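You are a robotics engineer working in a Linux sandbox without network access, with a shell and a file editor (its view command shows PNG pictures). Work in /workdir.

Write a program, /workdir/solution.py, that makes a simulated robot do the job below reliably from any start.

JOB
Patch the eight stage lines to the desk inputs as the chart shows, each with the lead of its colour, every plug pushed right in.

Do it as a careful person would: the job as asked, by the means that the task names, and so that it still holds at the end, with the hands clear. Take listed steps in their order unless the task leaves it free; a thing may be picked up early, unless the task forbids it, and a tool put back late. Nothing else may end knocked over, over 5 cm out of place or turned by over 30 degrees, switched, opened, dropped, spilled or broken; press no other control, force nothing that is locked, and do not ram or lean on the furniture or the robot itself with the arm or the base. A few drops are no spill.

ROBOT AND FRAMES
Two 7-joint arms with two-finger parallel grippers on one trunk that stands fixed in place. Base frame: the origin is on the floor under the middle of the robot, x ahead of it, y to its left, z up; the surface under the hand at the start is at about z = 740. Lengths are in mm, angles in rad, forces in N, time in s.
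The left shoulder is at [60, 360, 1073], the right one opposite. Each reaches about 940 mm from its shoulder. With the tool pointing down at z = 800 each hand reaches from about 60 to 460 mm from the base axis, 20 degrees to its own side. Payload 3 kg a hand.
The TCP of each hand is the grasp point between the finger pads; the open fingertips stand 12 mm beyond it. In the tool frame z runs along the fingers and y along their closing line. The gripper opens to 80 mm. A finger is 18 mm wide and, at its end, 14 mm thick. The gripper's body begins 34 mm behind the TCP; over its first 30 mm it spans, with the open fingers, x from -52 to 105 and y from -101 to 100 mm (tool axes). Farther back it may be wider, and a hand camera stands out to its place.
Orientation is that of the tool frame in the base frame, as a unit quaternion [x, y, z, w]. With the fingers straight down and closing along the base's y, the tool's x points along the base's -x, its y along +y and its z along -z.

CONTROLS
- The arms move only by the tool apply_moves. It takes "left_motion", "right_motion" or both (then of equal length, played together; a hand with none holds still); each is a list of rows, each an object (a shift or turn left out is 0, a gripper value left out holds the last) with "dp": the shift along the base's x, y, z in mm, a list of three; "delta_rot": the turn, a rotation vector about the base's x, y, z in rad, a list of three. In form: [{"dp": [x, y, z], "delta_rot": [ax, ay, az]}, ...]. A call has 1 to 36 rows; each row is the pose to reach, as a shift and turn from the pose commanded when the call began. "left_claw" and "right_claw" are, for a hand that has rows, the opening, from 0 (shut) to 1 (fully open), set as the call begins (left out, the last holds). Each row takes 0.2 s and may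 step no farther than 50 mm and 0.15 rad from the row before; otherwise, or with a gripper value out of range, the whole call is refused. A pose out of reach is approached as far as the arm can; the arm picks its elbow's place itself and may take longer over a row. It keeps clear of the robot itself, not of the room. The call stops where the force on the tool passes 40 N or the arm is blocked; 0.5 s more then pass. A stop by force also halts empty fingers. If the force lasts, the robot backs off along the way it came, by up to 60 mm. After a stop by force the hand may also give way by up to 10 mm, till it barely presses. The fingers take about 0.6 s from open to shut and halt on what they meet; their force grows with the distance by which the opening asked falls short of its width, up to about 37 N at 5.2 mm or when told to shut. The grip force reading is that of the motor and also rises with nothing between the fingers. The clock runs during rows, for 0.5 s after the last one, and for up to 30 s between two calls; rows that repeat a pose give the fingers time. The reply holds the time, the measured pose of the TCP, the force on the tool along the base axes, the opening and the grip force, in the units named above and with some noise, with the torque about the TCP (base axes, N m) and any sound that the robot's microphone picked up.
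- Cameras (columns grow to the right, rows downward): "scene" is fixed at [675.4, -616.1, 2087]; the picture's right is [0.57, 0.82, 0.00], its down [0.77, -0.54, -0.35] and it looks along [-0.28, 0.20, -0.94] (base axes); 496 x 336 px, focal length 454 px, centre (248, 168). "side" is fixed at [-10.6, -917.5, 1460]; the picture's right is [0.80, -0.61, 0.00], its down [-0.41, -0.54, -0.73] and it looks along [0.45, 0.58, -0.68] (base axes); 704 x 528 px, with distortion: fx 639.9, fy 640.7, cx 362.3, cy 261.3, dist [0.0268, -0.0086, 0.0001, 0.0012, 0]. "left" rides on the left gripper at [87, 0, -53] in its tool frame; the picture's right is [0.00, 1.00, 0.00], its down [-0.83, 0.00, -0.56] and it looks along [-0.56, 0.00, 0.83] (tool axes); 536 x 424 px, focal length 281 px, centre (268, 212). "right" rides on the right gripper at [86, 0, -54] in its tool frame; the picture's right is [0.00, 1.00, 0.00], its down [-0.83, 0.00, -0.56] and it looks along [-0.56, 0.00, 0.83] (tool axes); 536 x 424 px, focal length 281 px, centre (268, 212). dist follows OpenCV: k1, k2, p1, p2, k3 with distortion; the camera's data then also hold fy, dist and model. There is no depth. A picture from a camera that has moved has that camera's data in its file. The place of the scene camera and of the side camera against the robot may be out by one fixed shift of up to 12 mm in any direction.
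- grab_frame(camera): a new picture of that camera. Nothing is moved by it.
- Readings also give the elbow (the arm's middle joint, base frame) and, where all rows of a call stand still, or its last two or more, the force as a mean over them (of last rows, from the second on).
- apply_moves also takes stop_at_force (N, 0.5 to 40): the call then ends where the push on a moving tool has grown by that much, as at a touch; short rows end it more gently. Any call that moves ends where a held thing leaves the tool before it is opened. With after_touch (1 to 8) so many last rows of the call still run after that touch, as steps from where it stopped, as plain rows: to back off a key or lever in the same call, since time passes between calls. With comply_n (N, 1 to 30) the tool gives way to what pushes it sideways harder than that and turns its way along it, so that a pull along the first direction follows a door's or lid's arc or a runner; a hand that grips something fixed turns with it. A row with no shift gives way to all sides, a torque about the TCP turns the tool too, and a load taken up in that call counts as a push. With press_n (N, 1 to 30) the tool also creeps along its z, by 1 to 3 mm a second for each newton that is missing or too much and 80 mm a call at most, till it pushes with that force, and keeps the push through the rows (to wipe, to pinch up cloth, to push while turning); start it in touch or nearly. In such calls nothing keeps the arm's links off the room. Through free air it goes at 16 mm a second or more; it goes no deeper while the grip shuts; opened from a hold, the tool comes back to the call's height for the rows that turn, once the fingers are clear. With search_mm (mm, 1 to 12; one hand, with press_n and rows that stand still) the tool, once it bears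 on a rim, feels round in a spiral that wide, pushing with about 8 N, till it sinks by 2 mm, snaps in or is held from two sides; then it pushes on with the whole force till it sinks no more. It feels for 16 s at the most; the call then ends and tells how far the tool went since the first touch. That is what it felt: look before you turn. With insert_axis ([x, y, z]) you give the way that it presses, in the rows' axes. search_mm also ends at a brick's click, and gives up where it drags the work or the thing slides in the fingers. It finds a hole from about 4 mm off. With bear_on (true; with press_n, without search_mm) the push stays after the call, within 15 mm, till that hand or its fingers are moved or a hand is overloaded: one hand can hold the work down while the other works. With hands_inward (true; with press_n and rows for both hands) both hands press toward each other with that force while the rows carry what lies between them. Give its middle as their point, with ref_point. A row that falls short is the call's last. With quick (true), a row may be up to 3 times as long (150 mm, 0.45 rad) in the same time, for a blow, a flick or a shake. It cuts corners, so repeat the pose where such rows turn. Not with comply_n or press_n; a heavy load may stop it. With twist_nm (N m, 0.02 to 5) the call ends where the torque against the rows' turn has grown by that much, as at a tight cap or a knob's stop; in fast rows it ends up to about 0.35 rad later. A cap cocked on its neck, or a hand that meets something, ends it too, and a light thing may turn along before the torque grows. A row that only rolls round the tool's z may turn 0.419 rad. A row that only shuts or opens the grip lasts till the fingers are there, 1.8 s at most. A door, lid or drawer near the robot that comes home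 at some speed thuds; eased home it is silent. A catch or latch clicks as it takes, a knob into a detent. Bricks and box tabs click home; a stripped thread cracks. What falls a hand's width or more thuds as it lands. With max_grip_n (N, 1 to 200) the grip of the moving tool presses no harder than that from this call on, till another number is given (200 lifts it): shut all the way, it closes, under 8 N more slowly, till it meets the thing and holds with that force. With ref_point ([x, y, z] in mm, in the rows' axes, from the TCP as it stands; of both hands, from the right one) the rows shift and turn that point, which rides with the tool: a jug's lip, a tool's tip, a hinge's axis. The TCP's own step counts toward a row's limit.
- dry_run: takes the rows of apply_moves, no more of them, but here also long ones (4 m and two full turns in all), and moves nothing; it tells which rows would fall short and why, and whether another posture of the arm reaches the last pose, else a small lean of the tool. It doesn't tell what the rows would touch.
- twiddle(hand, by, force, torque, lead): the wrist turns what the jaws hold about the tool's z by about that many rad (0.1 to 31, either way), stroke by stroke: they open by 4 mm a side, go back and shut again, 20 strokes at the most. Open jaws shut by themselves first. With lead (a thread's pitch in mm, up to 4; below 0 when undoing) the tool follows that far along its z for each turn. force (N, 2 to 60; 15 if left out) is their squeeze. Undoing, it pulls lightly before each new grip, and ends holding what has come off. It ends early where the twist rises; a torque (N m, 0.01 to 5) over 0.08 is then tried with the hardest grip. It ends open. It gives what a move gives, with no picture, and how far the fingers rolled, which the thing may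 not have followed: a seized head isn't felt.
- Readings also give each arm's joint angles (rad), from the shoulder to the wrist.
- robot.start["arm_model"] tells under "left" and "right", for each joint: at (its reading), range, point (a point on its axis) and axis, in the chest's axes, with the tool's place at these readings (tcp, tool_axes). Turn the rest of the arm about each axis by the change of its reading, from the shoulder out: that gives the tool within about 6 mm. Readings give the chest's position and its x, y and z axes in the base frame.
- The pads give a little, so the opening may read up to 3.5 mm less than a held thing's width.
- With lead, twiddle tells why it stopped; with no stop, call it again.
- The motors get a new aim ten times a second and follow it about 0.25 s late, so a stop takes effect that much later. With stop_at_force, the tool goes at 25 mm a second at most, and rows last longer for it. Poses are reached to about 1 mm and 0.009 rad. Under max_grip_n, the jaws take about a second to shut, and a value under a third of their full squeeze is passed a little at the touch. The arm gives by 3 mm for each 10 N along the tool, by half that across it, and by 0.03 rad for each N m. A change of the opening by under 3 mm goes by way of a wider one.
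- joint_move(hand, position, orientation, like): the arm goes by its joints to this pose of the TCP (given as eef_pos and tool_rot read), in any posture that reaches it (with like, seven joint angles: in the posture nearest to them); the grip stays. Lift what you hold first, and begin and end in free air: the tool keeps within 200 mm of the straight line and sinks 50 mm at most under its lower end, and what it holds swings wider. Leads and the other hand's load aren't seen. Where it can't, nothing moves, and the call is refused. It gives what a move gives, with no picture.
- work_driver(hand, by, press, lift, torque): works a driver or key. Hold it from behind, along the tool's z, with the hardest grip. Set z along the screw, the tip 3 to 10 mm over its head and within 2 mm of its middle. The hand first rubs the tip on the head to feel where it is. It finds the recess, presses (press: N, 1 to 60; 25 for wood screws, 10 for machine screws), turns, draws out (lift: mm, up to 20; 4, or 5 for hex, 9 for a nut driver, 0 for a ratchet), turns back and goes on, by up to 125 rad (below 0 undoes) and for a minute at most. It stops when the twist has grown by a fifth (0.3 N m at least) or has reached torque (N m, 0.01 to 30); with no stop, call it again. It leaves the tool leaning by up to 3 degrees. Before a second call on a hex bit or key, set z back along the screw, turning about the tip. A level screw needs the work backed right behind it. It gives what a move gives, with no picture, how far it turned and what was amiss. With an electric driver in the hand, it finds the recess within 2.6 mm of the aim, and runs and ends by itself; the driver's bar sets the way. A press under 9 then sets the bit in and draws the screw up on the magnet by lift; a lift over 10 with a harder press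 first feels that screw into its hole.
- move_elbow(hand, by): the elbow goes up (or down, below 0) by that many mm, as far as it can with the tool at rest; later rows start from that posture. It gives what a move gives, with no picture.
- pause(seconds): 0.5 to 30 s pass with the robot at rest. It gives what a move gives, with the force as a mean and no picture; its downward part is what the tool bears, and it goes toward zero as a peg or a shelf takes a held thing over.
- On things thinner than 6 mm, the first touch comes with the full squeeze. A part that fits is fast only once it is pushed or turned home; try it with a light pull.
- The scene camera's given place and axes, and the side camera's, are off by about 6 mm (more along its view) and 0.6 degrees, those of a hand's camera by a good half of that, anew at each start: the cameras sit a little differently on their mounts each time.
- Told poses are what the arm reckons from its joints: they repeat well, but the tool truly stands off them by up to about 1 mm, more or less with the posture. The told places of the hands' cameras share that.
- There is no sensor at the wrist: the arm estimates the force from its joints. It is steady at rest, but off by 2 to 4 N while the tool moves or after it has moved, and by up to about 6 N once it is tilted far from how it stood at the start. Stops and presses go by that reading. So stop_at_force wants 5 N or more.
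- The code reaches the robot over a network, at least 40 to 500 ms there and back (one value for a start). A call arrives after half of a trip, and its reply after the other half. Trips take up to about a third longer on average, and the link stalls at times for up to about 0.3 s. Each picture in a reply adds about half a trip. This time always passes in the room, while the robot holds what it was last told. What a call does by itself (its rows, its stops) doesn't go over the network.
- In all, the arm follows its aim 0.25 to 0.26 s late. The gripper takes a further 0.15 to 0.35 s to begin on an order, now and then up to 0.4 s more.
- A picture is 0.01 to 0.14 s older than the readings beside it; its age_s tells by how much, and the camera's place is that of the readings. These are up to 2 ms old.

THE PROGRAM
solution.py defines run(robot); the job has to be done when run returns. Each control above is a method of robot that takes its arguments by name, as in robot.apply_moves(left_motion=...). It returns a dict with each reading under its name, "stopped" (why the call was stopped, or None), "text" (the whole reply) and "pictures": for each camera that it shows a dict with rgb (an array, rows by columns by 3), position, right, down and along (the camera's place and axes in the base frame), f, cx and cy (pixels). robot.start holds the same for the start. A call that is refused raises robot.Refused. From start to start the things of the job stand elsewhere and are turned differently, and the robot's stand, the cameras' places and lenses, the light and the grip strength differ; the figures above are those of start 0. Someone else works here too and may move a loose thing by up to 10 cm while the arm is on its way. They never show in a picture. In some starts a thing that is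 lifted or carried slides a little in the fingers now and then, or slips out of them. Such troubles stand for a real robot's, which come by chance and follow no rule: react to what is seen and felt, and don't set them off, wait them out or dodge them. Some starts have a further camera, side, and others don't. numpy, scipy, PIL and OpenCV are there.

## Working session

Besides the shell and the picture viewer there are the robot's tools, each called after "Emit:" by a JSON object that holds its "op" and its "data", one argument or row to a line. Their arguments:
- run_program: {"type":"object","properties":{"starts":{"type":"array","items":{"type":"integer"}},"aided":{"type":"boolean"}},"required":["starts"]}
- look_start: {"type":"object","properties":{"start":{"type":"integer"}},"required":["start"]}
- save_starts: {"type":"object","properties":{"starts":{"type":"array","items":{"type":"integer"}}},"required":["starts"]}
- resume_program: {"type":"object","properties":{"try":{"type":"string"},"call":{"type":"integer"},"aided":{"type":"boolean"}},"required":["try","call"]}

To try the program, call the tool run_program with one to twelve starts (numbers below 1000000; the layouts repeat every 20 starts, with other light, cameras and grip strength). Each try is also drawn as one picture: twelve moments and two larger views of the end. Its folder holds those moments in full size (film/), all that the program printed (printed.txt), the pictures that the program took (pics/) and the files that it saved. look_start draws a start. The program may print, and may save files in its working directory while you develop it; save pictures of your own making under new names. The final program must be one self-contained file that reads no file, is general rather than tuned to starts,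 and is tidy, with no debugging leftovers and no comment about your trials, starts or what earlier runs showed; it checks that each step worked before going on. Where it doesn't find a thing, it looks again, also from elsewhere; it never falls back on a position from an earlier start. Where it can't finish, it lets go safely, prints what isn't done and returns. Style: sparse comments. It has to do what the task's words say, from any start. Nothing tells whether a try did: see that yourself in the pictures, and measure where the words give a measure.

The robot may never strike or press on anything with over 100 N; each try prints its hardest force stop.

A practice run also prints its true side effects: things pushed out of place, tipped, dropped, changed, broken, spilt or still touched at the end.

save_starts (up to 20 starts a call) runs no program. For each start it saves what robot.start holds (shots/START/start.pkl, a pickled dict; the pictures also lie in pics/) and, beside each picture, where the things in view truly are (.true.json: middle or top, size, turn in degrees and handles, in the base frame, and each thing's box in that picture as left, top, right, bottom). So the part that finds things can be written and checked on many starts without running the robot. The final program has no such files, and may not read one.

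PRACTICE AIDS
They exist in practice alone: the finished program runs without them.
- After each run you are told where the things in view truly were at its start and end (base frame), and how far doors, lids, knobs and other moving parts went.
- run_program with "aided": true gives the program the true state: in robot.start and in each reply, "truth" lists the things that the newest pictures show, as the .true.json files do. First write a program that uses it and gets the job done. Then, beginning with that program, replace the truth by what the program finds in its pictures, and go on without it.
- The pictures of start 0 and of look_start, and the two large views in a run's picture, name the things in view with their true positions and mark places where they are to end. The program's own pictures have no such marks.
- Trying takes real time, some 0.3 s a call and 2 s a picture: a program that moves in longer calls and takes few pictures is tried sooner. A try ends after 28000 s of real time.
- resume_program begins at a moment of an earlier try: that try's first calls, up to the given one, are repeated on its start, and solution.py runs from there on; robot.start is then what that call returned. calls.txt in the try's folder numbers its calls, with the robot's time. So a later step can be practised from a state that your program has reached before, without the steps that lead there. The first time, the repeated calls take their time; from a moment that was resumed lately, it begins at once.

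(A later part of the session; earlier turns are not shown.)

```bash
cd /workdir && cat src/b_see.py src/c_hand.py
```

```text
def name_colours(rgb):
    """Names for eight colours that are the palette in some order, and the worst misfit."""
    seen, known = opponent(rgb), opponent(list(PALETTE.values()))
    seen, known = seen - seen.mean(0), known - known.mean(0)
    seen[:, 1:] *= known[:, 1:].std() / max(seen[:, 1:].std(), 1e-3)
    cost = np.linalg.norm(seen[:, None] - known, axis=-1)
    rows, columns = linear_sum_assignment(cost ** 2)
    return [list(PALETTE)[k] for k in columns], cost[rows, columns].max()


def read_chart(view):
    """Read the chart's diagram; returns {colour: (stage jack, desk jack)} or None."""
    light = view.feat[..., 0]
    paper = cv2.GaussianBlur(cv2.dilate(light, np.ones((61, 61))), (0, 0), 15)
    up, right = view.axes[2, :2], -view.axes[1, :2]
    dots = np.float32([[0.1 + 0.1146 * k, v] for v in (0.309, 0.691) for k in range(8)])
    for depth in (0.75, 0.95, 0.55, 1.15):
        dark = cv2.morphologyEx((light < paper - depth).astype(np.uint8), cv2.MORPH_OPEN, np.ones((3, 3)))
        for outline in cv2.findContours(dark, cv2.RETR_LIST, cv2.CHAIN_APPROX_NONE)[0]:
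            hull = cv2.convexHull(outline)
            quad = cv2.approxPolyDP(hull, 0.02 * cv2.arcLength(hull, True), True)[:, 0].astype(np.float32)
            if len(quad) != 4 or cv2.contourArea(quad) < 5000:
                continue
            order = [np.argmax(quad @ (unit(right) * a + unit(up) * b)) for a, b in ((-1, 1), (1, 1), (1, -1), (-1, -1))]
            if len(set(order)) < 4:
                continue
            warp = cv2.getPerspectiveTransform(np.float32([[0, 0], [1, 0], [1, 1], [0, 1]]), quad[order])
            spots = np.clip(cv2.perspectiveTransform(dots[None], warp)[0], 0, np.array(light.shape[::-1]) - 1)
            rgb = np.array([cv2.getRectSubPix(view.rgb, (3, 3), tuple(map(float, s))).mean((0, 1)) for s in spots])
            (stage, misfit_a), (desk, misfit_b) = name_colours(rgb[:8]), name_colours(rgb[8:])
            if max(misfit_a, misfit_b) < 0.4:
                return {c: (stage.index(c), 8 + desk.index(c)) for c in PALETTE}
    return None


class Plug:
    """A plug's tip, and its axis from the tip toward the cable."""

    def __init__(self, tip, axis, score=0.0, colour=None):
        self.tip, self.axis, self.score, self.colour = np.array(tip, float), unit(axis), score, colour

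    def at(self, s):
        return self.tip + np.multiply.outer(s, self.axis)

    @property
    def middle(self):
        return self.at(50.0)


def plug_edges():
    """A plug's edges as (weight, sign, points); a point is (s, radius, angle, step in s, step in radius).

    The angle runs round the plug from the side that faces the camera. With a sign, the step must lead to brighter.
    """
    edges = []
    for side in (-90, 90):
        for first, last, r0, r1, weight, sign in (
                (36, 43, 7, 7, 1, 0), (44, 51, 7, 7, 1, 0), (53, 60, 7, 7, 1, 0), (31, 34, 7, 7, .5, 0),
                (4, 14, SHAFT_R, SHAFT_R, .8, 0), (16, 27, SHAFT_R, SHAFT_R, .8, 0), (66, 71, 4.2, 3.4, 1, 1)):
            edges.append((weight, sign, [(s, r, side, 0, 1) for s, r in np.linspace((first, r0), (last, r1), 4)]))
        edges.append((.4, 0, [(SHAFT_END, r, side, -1, 0) for r in (5, 5.5, 6, 6.5)]))
        edges.append((.7, 0, [(COLLAR_END, 7, side * a, 1, 0) for a in (.1, .25, .4, .55)]))
    edges.append((2, 1, [(BARREL_END, 4.6, a, -1, 0) for a in (-40, -15, 15, 40)]))
    edges.append((.7, 1, [(BOOT_END, 3.0, a, 1, 0) for a in (-15, -5, 5, 15)]))
    edges.append((.7, 0, [(0.3, r, 90, -1, 0) for r in (-1.2, -.4, .4, 1.2)]))
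    weight, sign, points = zip(*edges)
    return np.array(weight) / sum(weight), np.array(sign), np.array(points, float)


EDGE_WEIGHT, EDGE_SIGN, EDGE_POINTS = plug_edges()
BOOT_EDGES = EDGE_POINTS[:, 0, 0] == 66
HELD_WEIGHT = EDGE_WEIGHT * np.select([EDGE_POINTS[:, 0, 0] == s for s in (0.3, SHAFT_END, COLLAR_END)], [0, 0, 2], 1)
BARREL_POINTS = np.array([(s, 7, a) for s in (39, 45, 51, 57) for a in (-35, 0, 35)], float)


def on_plug(view, tips, axes, s, r, angle):
    """Points on the surface of each of several plugs, as the view's camera faces them."""
    side = unit(np.cross(axes, tips + 40 * axes - view.pos))
    face = np.cross(axes, side)
    a = np.radians(angle)
    local = np.stack([s, r * np.cos(a), r * np.sin(a)], -1)
    out = tips[:, None] + local.reshape(-1, 3) @ np.stack([axes, face, side], 1)
    return out.reshape((len(tips),) + local.shape)


def colour_misfit(feat, colour):
    """How far colours (as from opponent) are from a lead's colour in hue and strength; 1 is the limit."""
    want = opponent(PALETTE[colour])[1:]
    size = np.linalg.norm(want)
    if size < 0.2:
        return np.linalg.norm(feat[..., 1:], axis=-1) / 0.3
    along, across = feat[..., 1:] @ want / size, feat[..., 1:] @ [-want[1], want[0]] / size
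    hue = np.arctan2(across, along) / (0.3 if want[1] > 0.5 else 0.5)
    return np.hypot(hue, np.maximum(0.8 - along / size, 0) / 0.45)


def plug_scores(view, tips, axes, gap, colour=None, weight=EDGE_WEIGHT):
    """How well plugs at these poses fit the picture's edges, sampled `gap` to either side."""
    s, r, angle, ds, dr = np.moveaxis(EDGE_POINTS, -1, 0)
    inner, outer = (view.sample(on_plug(view, tips, axes, s + g * ds, r + g * dr, angle)) for g in (-gap, gap))
    step = (outer - inner).mean(2)
    size = np.linalg.norm(step * [1, 1.3, 1.3], axis=-1)
    size = np.where(EDGE_SIGN > 0, np.maximum(step[..., 0], 0) * 0.6, size)
    score = (size / (size + 0.2)) @ weight
    barrel = view.sample(on_plug(view, tips, axes, *BARREL_POINTS.T))
    score -= 0.25 * np.minimum(barrel.std(1) @ [0.6, 1, 1], 1)
    boot = inner[..., 0][:, BOOT_EDGES].mean((1, 2))
    score -= 0.5 * np.clip(0.3 - (barrel[..., 0].mean(1) - boot), 0, 0.5)
    if colour:
        score -= 0.15 * np.clip(colour_misfit(barrel, colour) - 0.6, 0, 1.5).mean(1)
    return score


def refine_plug(views, plug, spread, colour=None, rounds=7):
    """Climb to the best pose near a guess; spread is (level, height, heading, slope) in mm and rad."""
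    rng = np.random.default_rng(0)
    mean = np.r_[plug.at(45.0), np.arctan2(plug.axis[1], plug.axis[0]), np.arcsin(np.clip(plug.axis[2], -1, 1))]
    root = np.diag([spread[0], *spread]).astype(float)
    scale = np.linalg.norm(views[-1].pos - mean[:3]) / views[-1].f
    for k in range(rounds + 1):
        x = mean + rng.standard_normal((160, 5)) @ root.T if k < rounds else mean[None]
        axes = np.stack([np.cos(x[:, 3]) * np.cos(x[:, 4]), np.sin(x[:, 3]) * np.cos(x[:, 4]), np.sin(x[:, 4])], -1)
        tips = x[:, :3] - 45 * axes
        gap = max(2.0 - 0.3 * k, 1.4 * scale, 0.9)
        score = np.mean([plug_scores(v, tips, axes, gap, colour) for v in views], 0)
        if k == rounds:
            return Plug(tips[0], axes[0], float(score[0]), colour)
        best = x[np.argsort(score)[-16:]]
        offsets = best - mean
        root = np.linalg.cholesky(0.6 * offsets.T @ offsets / len(best) + 0.12 * root @ root.T + 1e-10 * np.eye(5))
        mean = best.mean(0)


def peaks(image, floor, count, size):
    top = (image >= cv2.dilate(image, np.ones((size, size)))) & (image > floor)
    index = np.argwhere(top)
    return index[np.argsort(-image[top])[:count]]


def plug_seeds(view, centre, half, colour):
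    """Spots of a level that look like a boot or a barrel, each with its distance from the plug's tip."""
    grid = plane_grid(centre, half, 1.5)
    feat = view.sample(grid)
    seen = view.inside(grid, 4)
    light = np.ascontiguousarray(feat[..., 0])

    def blur(image, mm):
        return cv2.GaussianBlur(image, (0, 0), mm / 1.5)

    boots = blur(cv2.morphologyEx(light, cv2.MORPH_BLACKHAT, cv2.getStructuringElement(cv2.MORPH_ELLIPSE, (9, 9))), 2.5)
    seeds = [(grid[i, j], 68.0) for i, j in peaks(boots * seen, 0.15, 60, 7)]
    if colour:
        match = blur(np.exp(-colour_misfit(feat, colour) ** 2).astype(np.float32), 4)
        if colour in ('white', 'grey'):
            match *= np.clip(blur(light, 4) - blur(light, 14), 0, 0.5) * 2
        seeds += [(grid[i, j], 49.5) for i, j in peaks((match - 0.5 * blur(match, 14)) * seen, 0.1, 14, 7)]
    return seeds


def find_plugs(views, centre, half, colour=None, slopes=(0.05,), lifts=(0.0,), count=6):
    """Plugs whose tips rest on the level of `centre`, or by one of the lifts above it; best first."""
    centre, view = np.asarray(centre, float), views[-1]
    heading, slope, lift = (a.ravel() for a in np.meshgrid(np.radians(np.arange(0, 360, 7.5)), slopes, lifts))
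    axes = np.stack([np.cos(heading) * np.cos(slope), np.sin(heading) * np.cos(slope), np.sin(slope)], -1)
    guesses = []
    for point, s in plug_seeds(view, centre + [0, 0, BARREL_R], half, colour):
        height = centre[2] + lift + np.maximum(BARREL_R + (s - SHAFT_END) * axes[:, 2], SHAFT_R + s * axes[:, 2])
        ray = point - view.pos
        tips = view.pos + np.outer((height - view.pos[2]) / ray[2], ray) - s * axes
        score = np.mean([plug_scores(v, tips, axes, 2.2, colour) for v in views], 0)
        k = np.argmax(score)
        guesses.append(Plug(tips[k], axes[k], score[k]))
    guesses.sort(key=lambda p: -p.score)
    spread = (1.8, 0.5, 0.07, 0.03) if len(views) == 1 else (1.8, 2.0, 0.07, 0.08)
    kept = []
    for plug in sorted((refine_plug(views, p, spread, colour) for p in guesses[:count]), key=lambda p: -p.score):
        if all(np.linalg.norm(np.cross(plug.middle - other.middle, unit(other.middle - view.pos))) > 12 for other in kept):
            kept.append(plug)
    return kept


def barrel_colour(view, plug):
    """The barrel's colour (as from opponent) and how much brighter it is than its surroundings."""
    tips, axes = plug.tip[None], plug.axis[None]
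    s, r, angle = BARREL_POINTS.T
    barrel = np.median(view.sample(on_plug(view, tips, axes, s, r, angle))[0], 0)
    around = view.sample(on_plug(view, tips, axes, s, r + 7 + angle / 20, np.where(np.arange(len(s)) % 2, 90, -90)))[0]
    return barrel, barrel[0] - np.percentile(around[:, 0], 70)



def held_plug(views, colour, reach=None):
    """The upright plug between the pads, from views in the tool's frame; reach is the tip's z where it was felt."""
    rng = np.random.default_rng(0)
    usual = np.array([0.8, 0.0, reach or GRIP_AT + 3.0, -0.06])
    scatter = np.array([3.0, 1.0, 0.4, 0.1] if reach else [1.0, 1.0, 6.0, 0.05])
    s, angle = np.broadcast_arrays(np.add.outer(SHAFT_RINGS, [-1.3, 0, 1.3])[..., None], [-30.0, -10, 10, 30])
    mean, root = usual, np.diag(np.maximum(scatter, [1.8, 0, 0, 0.06]))
    for k in range(12):
        x = mean + rng.standard_normal((500, 4)) @ root.T
        axes = np.stack([np.sin(x[:, 3]), 0 * x[:, 3], -np.cos(x[:, 3])], -1)
        tips = x[:, :3] * [1, 1, 0] + [0, 0, PAD_DEPTH] - (x[:, 2:3] - PAD_DEPTH) * axes
        score = -0.015 * (((x - usual) / scatter) ** 2).sum(1)
        for view in views:
            light = view.sample(on_plug(view, tips, axes, s, SHAFT_R, angle))[..., 0].mean(-1)
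            rings = np.maximum(np.minimum(light[..., 0], light[..., 2]) - light[..., 1], 0)
            edges = plug_scores(view, tips, axes, max(1.6 - 0.2 * k, 0.5), colour, HELD_WEIGHT)
            score += (edges + 0.1 * (rings / (rings + 0.1)).sum(1)) / len(views)
        best = np.argsort(score)[-40:]
        offsets = x[best] - mean
        root = np.linalg.cholesky(0.6 * offsets.T @ offsets / len(best) + 0.15 * root @ root.T)
        mean = x[best].mean(0)
    return Plug(tips[best].mean(0), axes[best].mean(0), float(score[best].mean()), colour)

class Hand:
    """One arm, with the pose that it was last told to take."""

    def __init__(self, robot, side):
        self.robot, self.side = robot, side
        self.reply = robot.start
        self.pos, self.rot = self.measured()
        camera = robot.start['pictures'].get(side) or self.picture()
        self.camera = {name: np.array(camera[name]) @ self.rot for name in ('right', 'down', 'along')}
        self.camera['position'] = (camera['position'] - self.pos) @ self.rot

    def read(self, name):
        return self.reply[f'{self.side}_{name}']

    def measured(self):
        return np.array(self.read('eef_pos'), float), Rotation.from_quat(self.read('tool_rot')).as_matrix()

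    def steps(self, poses, step):
        out, (pos, rot) = [], (self.pos, self.rot)
        for goal, goal_rot in poses:
            shift, swing = np.asarray(goal, float) - pos, turn_between(rot, goal_rot)
            count = int(np.ceil(max(np.linalg.norm(shift) / step, np.linalg.norm(swing) / 0.145, 1e-6)))
            out += [(pos + shift * k / count, turn(swing * k / count) @ rot) for k in range(1, count + 1)]
            pos, rot = out[-1]
        return out

    def rows(self, poses):
        rows = [{'dp': (p - self.pos).tolist(), 'delta_rot': turn_between(self.rot, r).tolist()} for p, r in poses]
        return {f'{self.side}_motion': rows}

    def can_reach(self, *poses):
        return 'fall short' not in self.robot.dry_run(**self.rows(poses))['text']

    def go(self, *poses, step=48.0, hold=0, opening=None, **options):
        """Move through the poses; True if the last one was reached."""
        todo = self.steps(poses or [(self.pos, self.rot)], step)
        todo += todo[-1:] * hold
        if opening is not None:
            options[f'{self.side}_claw'] = opening / 80
        for first in range(0, len(todo), 36):
            part = todo[first:first + 36]
            self.reply = self.robot.apply_moves(**self.rows(part), **options)
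            self.pos, self.rot = part[-1]
            pos, rot = self.measured()
            astray = np.linalg.norm(pos - self.pos) > 12 or np.linalg.norm(turn_between(rot, self.rot)) > 0.12
            if self.reply['stopped'] or 'press_n' in options or 'out of reach' in self.reply['text'] or astray:
                self.pos, self.rot = pos, rot
                return False
        return True

    def shift(self, by, **options):
        return self.go((self.pos + by, self.rot), **options)

    def swing_to(self, pos, rot, like):
        try:
            self.reply = self.robot.joint_move(hand=self.side, position=list(map(float, pos)), like=like,
                                               orientation=Rotation.from_matrix(rot).as_quat().tolist())
        except self.robot.Refused:
            return
        self.pos, self.rot = self.measured()

    def picture(self):
        return self.robot.grab_frame(camera=self.side)['pictures'][self.side]


def block_points(x, y, z):
    axes = [np.linspace(a, b, int(np.ceil(abs(b - a) / 11)) + 1) for a, b in (x, y, z)]
    return np.stack(np.meshgrid(*axes), -1).reshape(-1, 3)


HAND_POINTS = np.vstack([block_points((-32, 32), (-101, 101), (-36, -58)),
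                         block_points((-52, -32), (-17, 17), (-35, -70)),
                         block_points((68, 105), (-18, 18), (-36, -70))])
SHOULDER = np.array([60.0, -360.0, 1073.0])


def finger_points(opening):
    inner = opening / 2
    one = np.vstack([block_points((-9, 9), (inner, inner + 14), (-9, 12)),
                     block_points((-10, 10), (inner + 10, inner + 26), (-22, -34))])
    return np.vstack([one, one * [1, -1, 1]])


FINGER_POINTS = {opening: finger_points(opening) for opening in (21, 26, 42, 46)}


def wrist_room(pos, rot):
    """Distance from the shoulder to the wrist; the elbow folds no further than to about 215."""
    arm = pos - 210 * rot[:, 2] - SHOULDER
    along = arm @ rot[:, 2]
    return np.hypot(along, np.sqrt(max(arm @ arm - along ** 2, 0)) - 88)


def eased(pos, rot):
    """The pose, with the wrist leaned away from the shoulder where the arm would be folded up."""
    axis = np.cross(UP, unit((pos - SHOULDER) * [1, 1, 0]))
    for lean in np.radians(np.arange(0, 31, 2.0)):
        leaned = turn(axis * lean) @ rot
        if wrist_room(pos, leaned) > 226:
            break
    return pos, leaned
```

```bash
cd /workdir && cat src/d_job.py src/z_debug.py
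```

```text
LANE_X = -125.0
CARRY_Z = 320.0
CLEAR_Z = 130.0
LIGHT_GRIP, FULL_GRIP = 12, 200
LAY_YAW, NEAR_YAW, FAR_YAW = 0, 0, 90

WORST_GRIP = 9.0
LEADS = 8

Grip = namedtuple('Grip', 'cost pos rot yaw tilt roll skew opening')


class Trouble(Exception):
    """A step did not work."""


class OutOfReach(Trouble):
    """A loose plug cannot be taken from where it is."""


class Job:
    def __init__(self, robot):
        self.robot = robot
        self.hand = Hand(robot, 'right')
        self.mount = np.zeros(6)
        self.box = self.chart = None
        self.last_seen = {}
        self.seated = {}
        self.yaw = 0.0

    def note(self, *what):
        pass

    def look(self):
        return View(self.hand.picture(), self.mount)

    def pose(self, p, yaw, tilt=0.0):
        return eased(self.box.world(p), self.box.tool(yaw, tilt))

    def here(self):
        return self.box.local(self.hand.pos)

    def move(self, *poses, **options):
        if not self.hand.go(*poses, **options):
            raise Trouble('the arm did not get there')

    def route(self, *stations):
        """Poses from here through stations (place, yaw, tilt), turning the wrist by way of the yaws between."""
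        poses, last = [], np.r_[self.here(), self.yaw, 0.0]
        for station in stations:
            goal = np.r_[station][:5] if len(station) > 2 else np.r_[station[0], station[1], 0.0]
            count = int(np.ceil(max(np.linalg.norm((goal - last)[:3]) / 140, abs(goal[3] - last[3]) / 24, 1)))
            poses += [self.pose(p[:3], p[3], p[4]) for p in np.linspace(last, goal, count + 1)[1:]]
            last = goal
        self.yaw = last[3]
        return poses

    def fly(self, goal, yaw, tilt=0.0, level=CLEAR_Z, **options):
        """Go to a place by way of a level that is clear of the plugs and their leads."""
        start, goal = self.here(), np.asarray(goal, float)
        above, over = (np.r_[p[:2], max(p[2], level)] for p in (start, goal))
        stations = [(above, self.yaw)] * bool(above[2] > start[2] + 1) + [(over, yaw, tilt)]
        self.move(*self.route(*stations, *[(goal, yaw, tilt)] * bool(over[2] > goal[2] + 1)), **options)

    def survey(self):
        Hand(self.robot, 'left').go(([330, 560, 1130], tool(0)))
        self.move(([410, -280, 1100], tool(0)))
        views = [self.look()]
        score, self.box = find_box(views[0], [500, -280])
        self.fly([0, 0, 205], 0, -22)
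        self.chart = read_chart(self.look())
        for place, yaw, tilt in (([20, 0, 110], 0, 15), ([0, 60, 110], -60, 0)):
            self.fly(place, yaw, tilt, level=0)
            views.append(self.look())
        self.fly([10, 230, 170], 0, 20)
        sides = [self.look()]
        for place in ([0, 90, 95], [0, -70, 95]):
            self.fly(place, 90, level=0)
            views.append(self.look())
        self.fly([10, -230, 170], 0, 20)
        sides.append(self.look())
        self.mount, self.box, error = calibrate(views + sides, self.box)
        for colour in PALETTE:
            found = [p for view, y in zip(sides, (240, -240)) for p in self.plugs_in([view], colour, [-20, y, BOARD], 220)]
            self.last_seen[colour] = sorted(found, key=lambda p: -p.score)[:2]
        self.note('survey', score, error, self.mount, self.box.origin,
                  {c: [(self.box.local(p.middle).round().tolist(), round(p.score, 2)) for p in v] for c, v in self.last_seen.items()})

    def plugs_in(self, views, colour, around, half, **options):
        """Loose plugs of a colour that the views show."""
        good = []
        for plug in find_plugs(views, self.box.world(around), half, colour, **options):
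            feat, brighter = barrel_colour(views[-1], plug)
            shade = {'white': brighter > 0.3, 'grey': brighter < 0.42}.get(colour, True)
            if plug.score > 0.42 and colour_misfit(feat, colour) < 1 and shade and self.clearance(plug.middle[None]) > 2:
                good.append(plug)
        return good

    def clearance(self, points, others=()):
        """Least distance from points to the box, the plugs in it and some loose ones."""
        p = self.box.local(points)
        gap = np.maximum(np.maximum(np.abs(p[:, 0]) - BOX_SIDE, np.abs(p[:, 1]) - BOX_END), p[:, 2] + 1.5)
        for jack in self.seated:
            gap = np.minimum(gap, np.maximum(np.linalg.norm(p[:, :2] - JACKS[jack, :2], axis=1) - BARREL_R,
                                             p[:, 2] - (BOOT_END - SHAFT_END)))
        for plug in others:
            s = np.clip((points - plug.tip) @ plug.axis, 0, BOOT_END)
            radius = np.where((s > SHAFT_END - 4) & (s < BARREL_END + 4), BARREL_R, SHAFT_R)
            gap = np.minimum(gap, np.linalg.norm(points - plug.at(s), axis=1) - radius)
        return gap.min()

    def grips(self, plug, others=()):
        """Ways to grip a plug with the camera on the cable's side, best first."""
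        axis = plug.axis @ self.box.axes
        heading = np.degrees(np.arctan2(-axis[1], -axis[0]))
        slope = np.degrees(np.arcsin(axis[2]))
        grips = []
        for skew, tilt, roll in product((0, -15, 15, -30, 30), (0, -12, -24, 5, 15, 28), (0, -7, 7, -14, 14, -21, 21)):
            if tilt > slope + 7 or tilt < slope - 70:
                continue
            yaw = (heading + skew + 115) % 360 - 115
            rot = self.box.tool(yaw, tilt, roll)
            aim = plug.at(GRIP_AT) - rot[:, 2] * (PAD_DEPTH - 2)
            for opening in (42, 26, 21) if not skew else (46,):
                fingers = FINGER_POINTS[opening] @ rot.T
                back = max(BOARD + 0.5 - self.box.local(aim + fingers)[:, 2].min(), 0)
                pos = aim - rot[:, 2] * back
                body = pos + HAND_POINTS @ rot.T
                room = min(self.clearance(body), self.box.local(body)[:, 2].min() - BOARD - 8)
                cost = (3 * max(3 - room, 0) + 2 * max(3.5 - self.clearance(pos + fingers, others), 0)
                        + max(back - 3.5, 0) * 1.5 + max(218 - wrist_room(pos - 20 * rot[:, 2], rot), 0) / 5
                        + abs(skew) / 14 + abs(tilt) / 16 + abs(roll) / 10 + max(42 - opening, 0) / 25 + max(yaw - 170, 0) / 40)
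                grips.append(Grip(cost, pos, rot, yaw, tilt, roll, skew, opening))
            if grips[0].cost < 0.1:
                break
        return sorted(grips, key=lambda g: g.cost)

    def pick(self, plug, first_view):
        """Grip a plug after a close look at it."""
        colour = plug.colour
        grip = self.grips(plug)[0]
        self.fly(self.box.local(grip.pos) + [0, 0, 110], grip.yaw, opening=42)
        view = self.look()
        around = np.r_[self.box.local(plug.middle)[:2], BOARD]
        near = self.plugs_in([first_view, view], colour, around, 60, slopes=(0.03, 0.25, 0.5, 0.8), lifts=(-8, 0, 8, 16))
        near = [p for p in near if np.linalg.norm((p.middle - plug.middle)[:2]) < 22 and p.axis @ plug.axis > 0.5]
        self.note('pick', view, near)
        if not near:
            raise Trouble('the plug is not where it was seen')
        plug = near[0]
        others = [p for p in find_plugs([view], self.box.world(around), 70)
                  if p.score > 0.52 and np.linalg.norm((p.middle - plug.middle)[:2]) > 14]
        for grip in [g for g in self.grips(plug, others) if g.cost < WORST_GRIP and abs(g.yaw - self.yaw) < 90][:12]:
            way = [eased(grip.pos - 55 * grip.rot[:, 2], grip.rot), (grip.pos - 20 * grip.rot[:, 2], grip.rot)]
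            if self.hand.can_reach(*way, (grip.pos, grip.rot)):
                break
        else:
            raise OutOfReach('the plug lies where the hand cannot grip it')
        self.yaw = grip.yaw
        self.note('grip', round(grip.cost, 1), self.box.local(grip.pos), np.array(grip[3:]), len(others))
        self.move(*way, opening=grip.opening)
        self.hand.go((grip.pos, grip.rot), stop_at_force=12)
        if self.hand.measured()[0][2] > grip.pos[2] + 4:
            raise OutOfReach('the hand met something above the plug')
        self.hand.go(opening=0, max_grip_n=LIGHT_GRIP)
        self.check_hold()

    def holding(self):
        return 11 < self.hand.read('gripper_width') < 16

    def check_hold(self):
        if not self.holding():
            raise Trouble('no plug between the fingers')

    def lay_out(self, y):
        """Lift the whole lead, and trail its other plug along the lane before the box toward y."""
        x0, y0, _ = self.here()
        land = min(y + 290, 400)
        self.move(*self.route(([x0, y0, CARRY_Z], self.yaw), ([LANE_X, y0, CARRY_Z], self.yaw),
                              ([LANE_X, land, CARRY_Z], LAY_YAW)))
        self.check_hold()
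        self.note('hanging')
        arc = [([LANE_X, land + (y - land) * t, z], LAY_YAW) for t, z in ((0.1, 265), (0.35, 225), (0.7, 150), (1, 75))]
        self.move(*self.route(*arc), step=35)
        self.check_hold()
        self.note('laid')

    def upright(self, y):
        """Swing the plug upright in the fingers, with its tip against the box's near wall."""
        tip = np.array([-BOX_SIDE - SHAFT_R, y, -16.0])
        poses = []
        for t in (0, 0, 0.15, 0.3, 0.45, 0.6, 0.75, 0.88, 1):
            lean, rot = np.radians(50 - 48.5 * t), self.box.tool(0, 40 - 44 * t)
            pad = tip + GRIP_AT * np.array([-np.sin(lean), 0, np.cos(lean)]) - [0 if poses else 12, 0, 0]
            poses.append((self.box.world(pad) - PAD_DEPTH * rot[:, 2], rot))
        x0, y0, z0 = self.here()
        before = self.box.local(poses[0][0]) + [-8, 0, 40]
        rise = [(self.hand.pos + 25 * UP, self.hand.rot)] * bool(z0 < 50)
        stations = [([x0, y0 + (y - y0) * 0.25, 55], self.yaw)] * bool(z0 < 50)
        self.move(*rise, *self.route(*stations, (before, 0, 36)), poses[0])
        self.check_hold()
        self.move(*poses[1:], step=12, hold=1)
        self.check_hold()
        self.hand.shift(self.box.axes @ [-6, 0, 0], hold=3, opening=0, max_grip_n=FULL_GRIP)

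    def look_at_held(self):
        self.check_hold()
        return View({**self.hand.picture(), **self.hand.camera}, self.mount)

    def aim(self, views, colour, jack, yaw, reach=None):
        """The pose that puts the held plug upright at the jack's mouth, and the plug in the tool's frame."""
        plug = held_plug(views, colour, reach)
        self.note('held', views[-1], [plug], plug.tip, round(np.degrees(plug.axis[0]), 1))
        if plug.score < 0.27 or not 47 < plug.tip[2] < 70:
            raise Trouble('the plug does not stand right in the fingers')
        rot = self.box.tool(yaw)
        rot = turn(np.cross(rot @ plug.axis, UP)) @ rot
        return self.box.world(JACKS[jack]) - rot @ plug.tip, rot, plug

    def insert(self, colour, jack, yaw, level):
        x0, y0, _ = self.here()
        views = [self.look_at_held()]
        self.move(*self.route(([x0, y0, level], self.yaw), (JACKS[jack] + [0, 0, level], yaw), (JACKS[jack] + [0, 0, 78], yaw)))
        views.append(self.look_at_held())
        reach = None
        for attempt in range(3):
            mouth, rot, plug = self.aim(views, colour, jack, yaw, reach)
            self.move((mouth + 6 * UP, rot), step=20)
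            self.hand.go((mouth - 12 * UP, rot), stop_at_force=10)
            depth = mouth[2] - self.hand.measured()[0][2]
            self.note('entered', round(depth, 1))
            if depth > 8:
                break
            if attempt == 2:
                self.hand.go(hold=2, press_n=20, search_mm=5, insert_axis=[0, 0, -1])
                mouth[:2] = self.hand.pos[:2]
                if mouth[2] - self.hand.pos[2] > 8:
                    break
                raise Trouble('the plug does not find its jack')
            reach = plug.tip[2] - depth if depth > -3 else None
            self.move((mouth + 14 * UP, rot))
            views = [self.look_at_held()]
        snapped = 'snap' in self.hand.reply['text']
        for push in (37, 41, 44):
            if not snapped:
                self.hand.go((mouth - push * UP, rot), step=4, hold=1)
                snapped = 'snap' in self.hand.reply['text']
        pos = self.hand.measured()[0]
        self.note('pushed', snapped, (pos - mouth) @ rot, self.hand.read('force'))
        if not snapped:
            raise Trouble('the plug did not snap in')
        self.hand.go((np.r_[self.hand.pos[:2], pos[2]], self.hand.rot), opening=20, hold=3)
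        self.seated[jack] = colour
        self.hand.shift(100 * UP)

    def pull_out(self, jack):
        self.fly(JACKS[jack] + [0, 0, 62], 90, opening=26)
        seat = self.pose(JACKS[jack] + [0, 0, GRIP_AT + 3 - SHAFT_END], 90)
        self.hand.go(seat, stop_at_force=20)
        self.hand.go(opening=0, max_grip_n=FULL_GRIP)
        self.check_hold()
        self.hand.shift(45 * UP, step=6)
        self.check_hold()
        del self.seated[jack]

    def let_go(self):
        """Put down in the lane whatever is held, and lift the hand clear."""
        x, y, z = self.here()
        try:
            if 2 < self.hand.read('gripper_width') < 17 and z > 0:
                y = np.clip(y + 60, -130, 200)
                self.fly([LANE_X, y, 30], 60, level=z + 45 if x > -BOX_SIDE else z + 10)
        except Trouble:
            pass
        self.hand.go(opening=26, hold=3)
        self.hand.go(eased(self.hand.pos + max(CLEAR_Z - self.here()[2], 0) * UP, self.hand.rot))

    def unwind(self):
        """Bring the elbow back over the shoulder if the arm has wound itself round."""
        joints = self.hand.read('joint angles')
        if abs(joints[2]) > 1.2:
            self.fly([-40, np.clip(self.here()[1], -100, 100), 240], 0)
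            bearing = float(np.arctan2(*(self.hand.pos - SHOULDER)[1::-1]))
            self.hand.swing_to(self.hand.pos, self.hand.rot, [bearing / 2, -0.4, bearing / 2, 2.5, 0.0, 1.0, bearing])

    def find_partner(self, colour, anchor):
        y = JACKS[anchor, 1]
        for place in ([-90, y + 110, 170], [-90, y - 60, 170]):
            self.fly(place, 0, 25, opening=80)
            view = self.look()
            found = self.plugs_in([view], colour, [LANE_X, y, BOARD], 300, slopes=(0.05, 0.4, 0.8))
            found = [p for p in found if np.linalg.norm(self.box.local(p.middle) - JACKS[anchor] - 40 * UP) < 290]
            self.note('partner', view, found)
            if found:
                return found[0], view
        raise OutOfReach('the second plug is not in sight')

    def find_lead(self, colour):
        x, y, _ = self.box.local(np.mean([p.middle for p in self.last_seen[colour]], 0))
        for x, y in ((x, y), (LANE_X, 150), (LANE_X, -100), (0, 250), (0, -250)):
            self.fly([np.clip(x + 40, -90, 40), y, 170], 0, 25, opening=80)
            view = self.look()
            found = self.plugs_in([view], colour, [x, y, BOARD], 240)[:2]
            self.note('lead', view, found)
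            if found:
                self.last_seen[colour] = found
                return min(found, key=lambda p: self.grips(p)[0].cost + abs(self.box.local(p.middle)[0]) / 100), view
        raise Trouble('the lead is not in sight')

    def patch(self, colour):
        far, near = self.chart[colour]
        wall = min(JACKS[near, 1] + 40, 130)
        relay = False
        for attempt in range(5):
            try:
                self.unwind()
                if relay or near not in self.seated:
                    if relay:
                        self.pull_out(near)
                        relay = False
                        self.lay_out(wall)
                    else:
                        self.pick(*self.find_lead(colour))
                        self.lay_out(wall)
                        self.upright(wall)
                    self.insert(colour, near, NEAR_YAW, 78)
                    self.note('first in')
                    self.unwind()
                self.pick(*self.find_partner(colour, near))
                self.upright(wall)
                self.insert(colour, far, FAR_YAW, CLEAR_Z)
                self.note('second in')
                return True
            except Trouble as trouble:
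                self.note('TROUBLE', self.look(), [], trouble)
                relay = isinstance(trouble, OutOfReach) and near in self.seated
                self.let_go()
        return False

    def order(self):
        """From right to left, but first any lead that lies where the others are to be laid out."""
        def in_lane(colour):
            return any(x < LANE_X + 25 and y > 0 for x, y, _ in (self.box.local(p.middle) for p in self.last_seen[colour]))
        return sorted(PALETTE, key=lambda c: (not in_lane(c), -self.chart[c][1]))


def run(robot):
    job = Job(robot)
    job.survey()
    for colour in job.order()[:LEADS]:
        job.note('=====', colour)
        if not job.patch(colour):
            print(colour, 'failed')
    for place, yaw, tilt in (([-20, 0, 190], 0, 5), ([0, 70, 170], 0, 20), ([0, -70, 170], 0, 20), ([0, -20, 170], 90, 0)):
        job.fly(place, yaw, tilt, opening=80)
        job.note('end', job.look(), [])


# ---- development wrapper ----
import pickle as _pk, time as _tm
np.set_printoptions(precision=1, suppress=True, linewidth=220)
_log = open('log.txt', 'w', buffering=1)
_state = {'n': 0, 'call': 0, 't0': _tm.time(), 'job': None}


class _Robot:
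    def __init__(self, robot):
        self._r, self.start, self.Refused = robot, robot.start, robot.Refused

    def __getattr__(self, name):
        def call(**kw):
            o = getattr(self._r, name)(**kw)
            _state['call'] += 1
            if 'right_eef_pos' in o and name != 'grab_frame':
                extra = [l for l in o['text'].split('\n') if not l.startswith(('time', 'left_', 'right_', 'chest', 'right joints', 'left joints', 'stops so'))]
                job = _state['job']
                p = np.array(o['right_eef_pos'])
                p = job.box.local(p) if job and job.box else p
                rows = len(kw.get('right_motion', []))
                print(f"    #{_state['call']} {name} t={o['time']:.1f} real={_tm.time() - _state['t0']:.0f} rows={rows} p={p} F={o['right_force']} w={o['right_gripper_width']} q={np.round(o['right_joint angles'], 1).tolist()}", *extra, file=_log)
            elif name == 'dry_run':
                print(f"    #{_state['call']} dry {o['text']}", file=_log)
            if 'truth' in o:
                _state['truth'] = o['truth']
            return o
        return call


def _note(self, *what):
    _state['job'] = self
    what = list(what)
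    if len(what) > 1 and isinstance(what[1], View):
        _state['n'] += 1
        view, plugs = what[1], what[2]
        name = f"n{_state['n']:03d}_{what[0].replace(' ', '_')}"
        pic = dict(rgb=view.rgb, f=view.f, cx=view.centre[0] + .5, cy=view.centre[1] + .5, position=view.told_pos,
                   right=view.told_axes[:, 0], down=view.told_axes[:, 1], along=view.told_axes[:, 2])
        _pk.dump(dict(pictures={'right': pic}, mount=self.mount, box=(self.box.origin, self.box.yaw), pose=self.hand.measured(),
                      plugs=[(p.tip, p.axis, p.score, p.colour) for p in plugs], seated=dict(self.seated), truth=_state.get('truth'),
                      width=self.hand.read('gripper_width')), open(name + '.pkl', 'wb'))
        im = view.rgb.copy()
        pr = np.array([(0, 2), (2, 3.175), (30, 3.175), (30, 7), (35, 7), (61, 7), (64, 4.5), (72, 3.3)], float)
        s, r = np.r_[pr[:, 0], pr[::-1, 0]], np.r_[pr[:, 1], -pr[::-1, 1]]
        for p in plugs:
            uv = view.project(on_plug(view, p.tip[None], p.axis[None], s, r, 90 + 0 * s)[0])
            cv2.polylines(im, [np.rint(uv * 16).astype(np.int32)], True, (255, 0, 255), 1, cv2.LINE_AA, 4)
        cv2.imwrite(name + '.jpg', im[:, :, ::-1])
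        what[0:3] = [name, [(p.colour, self.box.local(p.middle).round() if what[0] != 'held' else '', 'hd', round(np.degrees(np.arctan2(-p.axis[1], -p.axis[0]))), 'sl', round(np.degrees(np.arcsin(p.axis[2]))), round(p.score, 2)) for p in plugs]]
    elif what[0] in _SIDE_NOTES and 'side' in self.robot.start['pictures']:
        _state['n'] += 1
        cv2.imwrite(f"n{_state['n']:03d}_side_{what[0].replace(' ', '_')}.jpg", self.robot.grab_frame(camera='side')['pictures']['side']['rgb'][:, :, ::-1])
    print(*what, file=_log)


Job.note = _note
_run = run


import os as _os
_START = int(_os.getcwd().split('start')[-1]) if 'start' in _os.getcwd() else -1


def run(robot):
    globals().update(_VARIANTS.get(_START, {}))
    _run(_Robot(robot))
    print('real', round(_tm.time() - _state['t0']))


def _restore(robot, path, yaw):
    job = Job(_Robot(robot))
    o = _pk.load(open('/workdir/runs/' + path, 'rb'))
    job.mount, job.box, job.seated, job.yaw = o['mount'], Box(*o['box']), o['seated'], yaw
    job.chart = {'red': (0, 9), 'orange': (1, 8), 'yellow': (5, 11), 'green': (2, 12), 'blue': (4, 14), 'purple': (3, 10), 'white': (6, 15), 'grey': (7, 13)}
    _state['job'] = job
    return job
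```

Emit:
{"op": "run_program", "data": {
  "starts": [0,3,16,13]
}}

```text
start 0: the program ran to its end; ended at 519 s after 263 calls; force stops 5, the hardest at 40 N; side effects: none; picture: runs/011_start0/film.png
truly, at the start (base frame, mm): red patch lead middle [325.0, -631.0, 752.0]; red plug middle [306.0, -534.0, 756.0], turned 0.0 degrees; red plug middle [344.0, -534.0, 756.0], turned -180.0 degrees; orange patch lead middle [481.0, 4.0, 752.0]; orange plug middle [462.0, -92.0, 756.0], turned -179.0 degrees; orange plug middle [500.0, -92.0, 756.0], turned -1.0 degrees; green patch lead middle [560.0, -631.0, 752.0]; green plug middle [540.0, -534.0, 756.0], turned -2.0 degrees; green plug middle [578.0, -534.0, 756.0], turned -1.0 degrees; purple patch lead middle [404.0, -631.0, 752.0]; purple plug middle [384.0, -534.0, 756.0], turned -180.0 degrees; purple plug middle [422.0, -534.0, 756.0], turned 0.0 degrees; blue patch lead middle [559.0, 4.0, 752.0]; blue plug middle [540.0, -92.0, 756.0], turned 0.0 degrees; blue plug middle [578.0, -92.0, 756.0], turned -180.0 degrees; yellow patch lead middle [325.0, 5.0, 752.0]
truly, at the end (base frame, mm): red patch lead middle [325.0, -631.0, 752.0]; red plug middle [306.0, -534.0, 756.0], turned 180.0 degrees; red plug middle [344.0, -534.0, 756.0], turned -180.0 degrees; orange patch lead middle [481.0, 5.0, 752.0]; orange plug middle [462.0, -92.0, 756.0], turned 0.0 degrees; orange plug middle [500.0, -92.0, 756.0], turned -179.0 degrees; green patch lead middle [559.0, -631.0, 752.0]; green plug middle [540.0, -534.0, 756.0], turned -178.0 degrees; green plug middle [578.0, -534.0, 756.0], turned -180.0 degrees; purple patch lead middle [404.0, -631.0, 752.0]; purple plug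 middle [384.0, -534.0, 756.0], turned -180.0 degrees; purple plug middle [422.0, -534.0, 756.0], turned -178.0 degrees; blue patch lead middle [449.0, -377.0, 867.0]; blue plug middle [434.0, -398.0, 803.0], turned 15.0 degrees; blue plug middle [490.0, -330.0, 803.0], turned 135.0 degrees; yellow patch lead middle [505.0, -403.0, 824.0]
grey failed
real 956

start 3: the program ran to its end; ended at 390 s after 224 calls; force stops 0; side effects: none; picture: runs/011_start3/film.png
truly, at the start (base frame, mm): red patch lead middle [323.0, -488.0, 752.0]; red plug middle [304.0, -391.0, 756.0], turned 0.0 degrees; red plug middle [342.0, -391.0, 756.0], turned -180.0 degrees; orange patch lead middle [478.0, 148.0, 752.0]; orange plug middle [460.0, 51.0, 756.0], turned -179.0 degrees; orange plug middle [498.0, 51.0, 756.0], turned -1.0 degrees; green patch lead middle [557.0, -488.0, 752.0]; green plug middle [538.0, -391.0, 756.0], turned -2.0 degrees; green plug middle [576.0, -391.0, 756.0], turned -1.0 degrees; purple patch lead middle [402.0, -488.0, 752.0]; purple plug middle [382.0, -391.0, 756.0], turned -180.0 degrees; purple plug middle [420.0, -391.0, 756.0], turned 0.0 degrees; blue patch lead middle [557.0, 147.0, 752.0]; blue plug middle [538.0, 51.0, 756.0], turned 0.0 degrees; blue plug middle [576.0, 51.0, 756.0], turned -180.0 degrees; yellow patch lead middle [322.0, 148.0, 752.0]
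truly, at the end (base frame, mm): red patch lead middle [323.0, -488.0, 752.0]; red plug middle [304.0, -391.0, 756.0], turned 0.0 degrees; red plug middle [342.0, -391.0, 756.0], turned -180.0 degrees; orange patch lead middle [478.0, 148.0, 752.0]; orange plug middle [460.0, 51.0, 756.0], turned -6.0 degrees; orange plug middle [498.0, 51.0, 756.0], turned 0.0 degrees; green patch lead middle [557.0, -488.0, 752.0]; green plug middle [538.0, -391.0, 756.0], turned 0.0 degrees; green plug middle [576.0, -391.0, 756.0], turned -179.0 degrees; purple patch lead middle [402.0, -488.0, 752.0]; purple plug middle [382.0, -391.0, 756.0], turned 180.0 degrees; purple plug middle [420.0, -391.0, 756.0], turned -180.0 degrees; blue patch lead middle [441.0, -223.0, 867.0]; blue plug middle [432.0, -255.0, 803.0], turned -30.0 degrees; blue plug middle [488.0, -187.0, 804.0], turned 134.0 degrees; yellow patch lead middle [494.0, -187.0, 849.0]
grey failed
real 788

start 16: the program ran to its end; ended at 616 s after 328 calls; force stops 4, the hardest at 97 N; side effects: none; picture: runs/011_start16/film.png
truly, at the start (base frame, mm): red patch lead middle [373.0, -685.0, 752.0]; red plug middle [355.0, -588.0, 756.0], turned 0.0 degrees; red plug middle [393.0, -588.0, 756.0], turned -180.0 degrees; orange patch lead middle [530.0, -50.0, 752.0]; orange plug middle [512.0, -146.0, 756.0], turned -179.0 degrees; orange plug middle [550.0, -146.0, 756.0], turned -1.0 degrees; green patch lead middle [608.0, -685.0, 752.0]; green plug middle [589.0, -588.0, 756.0], turned -2.0 degrees; green plug middle [627.0, -588.0, 756.0], turned -1.0 degrees; purple patch lead middle [452.0, -685.0, 752.0]; purple plug middle [433.0, -588.0, 756.0], turned 180.0 degrees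; purple plug middle [471.0, -588.0, 756.0], turned 0.0 degrees; blue patch lead middle [609.0, -50.0, 752.0]; blue plug middle [590.0, -146.0, 756.0], turned 0.0 degrees; blue plug middle [628.0, -146.0, 756.0], turned 180.0 degrees; yellow patch lead middle [374.0, -49.0, 752.0]
truly, at the end (base frame, mm): red patch lead middle [373.0, -685.0, 752.0]; red plug middle [354.0, -588.0, 756.0], turned 1.0 degrees; red plug middle [393.0, -589.0, 756.0], turned 179.0 degrees; orange patch lead middle [530.0, -50.0, 752.0]; orange plug middle [512.0, -146.0, 756.0], turned -180.0 degrees; orange plug middle [550.0, -146.0, 756.0], turned -180.0 degrees; green patch lead middle [608.0, -685.0, 752.0]; green plug middle [589.0, -588.0, 756.0], turned 0.0 degrees; green plug middle [627.0, -588.0, 756.0], turned -1.0 degrees; purple patch lead middle [452.0, -685.0, 752.0]; purple plug middle [433.0, -588.0, 756.0], turned 0.0 degrees; purple plug middle [471.0, -588.0, 756.0], turned 0.0 degrees; blue patch lead middle [344.0, -422.0, 791.0]; blue plug middle [409.0, -361.0, 804.0], turned -9.0 degrees; blue plug middle [341.0, -310.0, 757.0], turned 85.0 degrees; yellow patch lead middle [474.0, -408.0, 827.0]
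white failed
blue failed
grey failed
real 1175

start 13: the program ran to its end; ended at 405 s after 214 calls; force stops 0; side effects: none; picture: runs/011_start13/film.png
truly, at the start (base frame, mm): red patch lead middle [424.0, -590.0, 752.0]; red plug middle [406.0, -493.0, 756.0], turned 0.0 degrees; red plug middle [444.0, -493.0, 756.0], turned -180.0 degrees; orange patch lead middle [580.0, 46.0, 752.0]; orange plug middle [562.0, -51.0, 756.0], turned -179.0 degrees; orange plug middle [600.0, -51.0, 756.0], turned -1.0 degrees; green patch lead middle [659.0, -590.0, 752.0]; green plug middle [640.0, -493.0, 756.0], turned -2.0 degrees; green plug middle [678.0, -493.0, 756.0], turned -1.0 degrees; purple patch lead middle [503.0, -590.0, 752.0]; purple plug middle [484.0, -493.0, 756.0], turned -180.0 degrees; purple plug middle [522.0, -493.0, 756.0], turned 0.0 degrees; blue patch lead middle [659.0, 45.0, 752.0]; blue plug middle [640.0, -51.0, 756.0], turned 0.0 degrees; blue plug middle [678.0, -51.0, 756.0], turned -180.0 degrees; yellow patch lead middle [424.0, 46.0, 752.0]
truly, at the end (base frame, mm): red patch lead middle [424.0, -590.0, 752.0]; red plug middle [406.0, -493.0, 756.0], turned -1.0 degrees; red plug middle [444.0, -493.0, 756.0], turned -178.0 degrees; orange patch lead middle [580.0, 46.0, 752.0]; orange plug middle [562.0, -51.0, 756.0], turned 170.0 degrees; orange plug middle [600.0, -51.0, 756.0], turned 1.0 degrees; green patch lead middle [659.0, -590.0, 752.0]; green plug middle [640.0, -493.0, 756.0], turned -1.0 degrees; green plug middle [678.0, -493.0, 756.0], turned -1.0 degrees; purple patch lead middle [503.0, -590.0, 752.0]; purple plug middle [484.0, -493.0, 756.0], turned -175.0 degrees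; purple plug middle [522.0, -493.0, 756.0], turned 0.0 degrees; blue patch lead middle [591.0, -347.0, 872.0]; blue plug middle [534.0, -357.0, 803.0], turned 60.0 degrees; blue plug middle [590.0, -289.0, 803.0], turned 134.0 degrees; yellow patch lead middle [564.0, -314.0, 841.0]
grey failed
real 785
```

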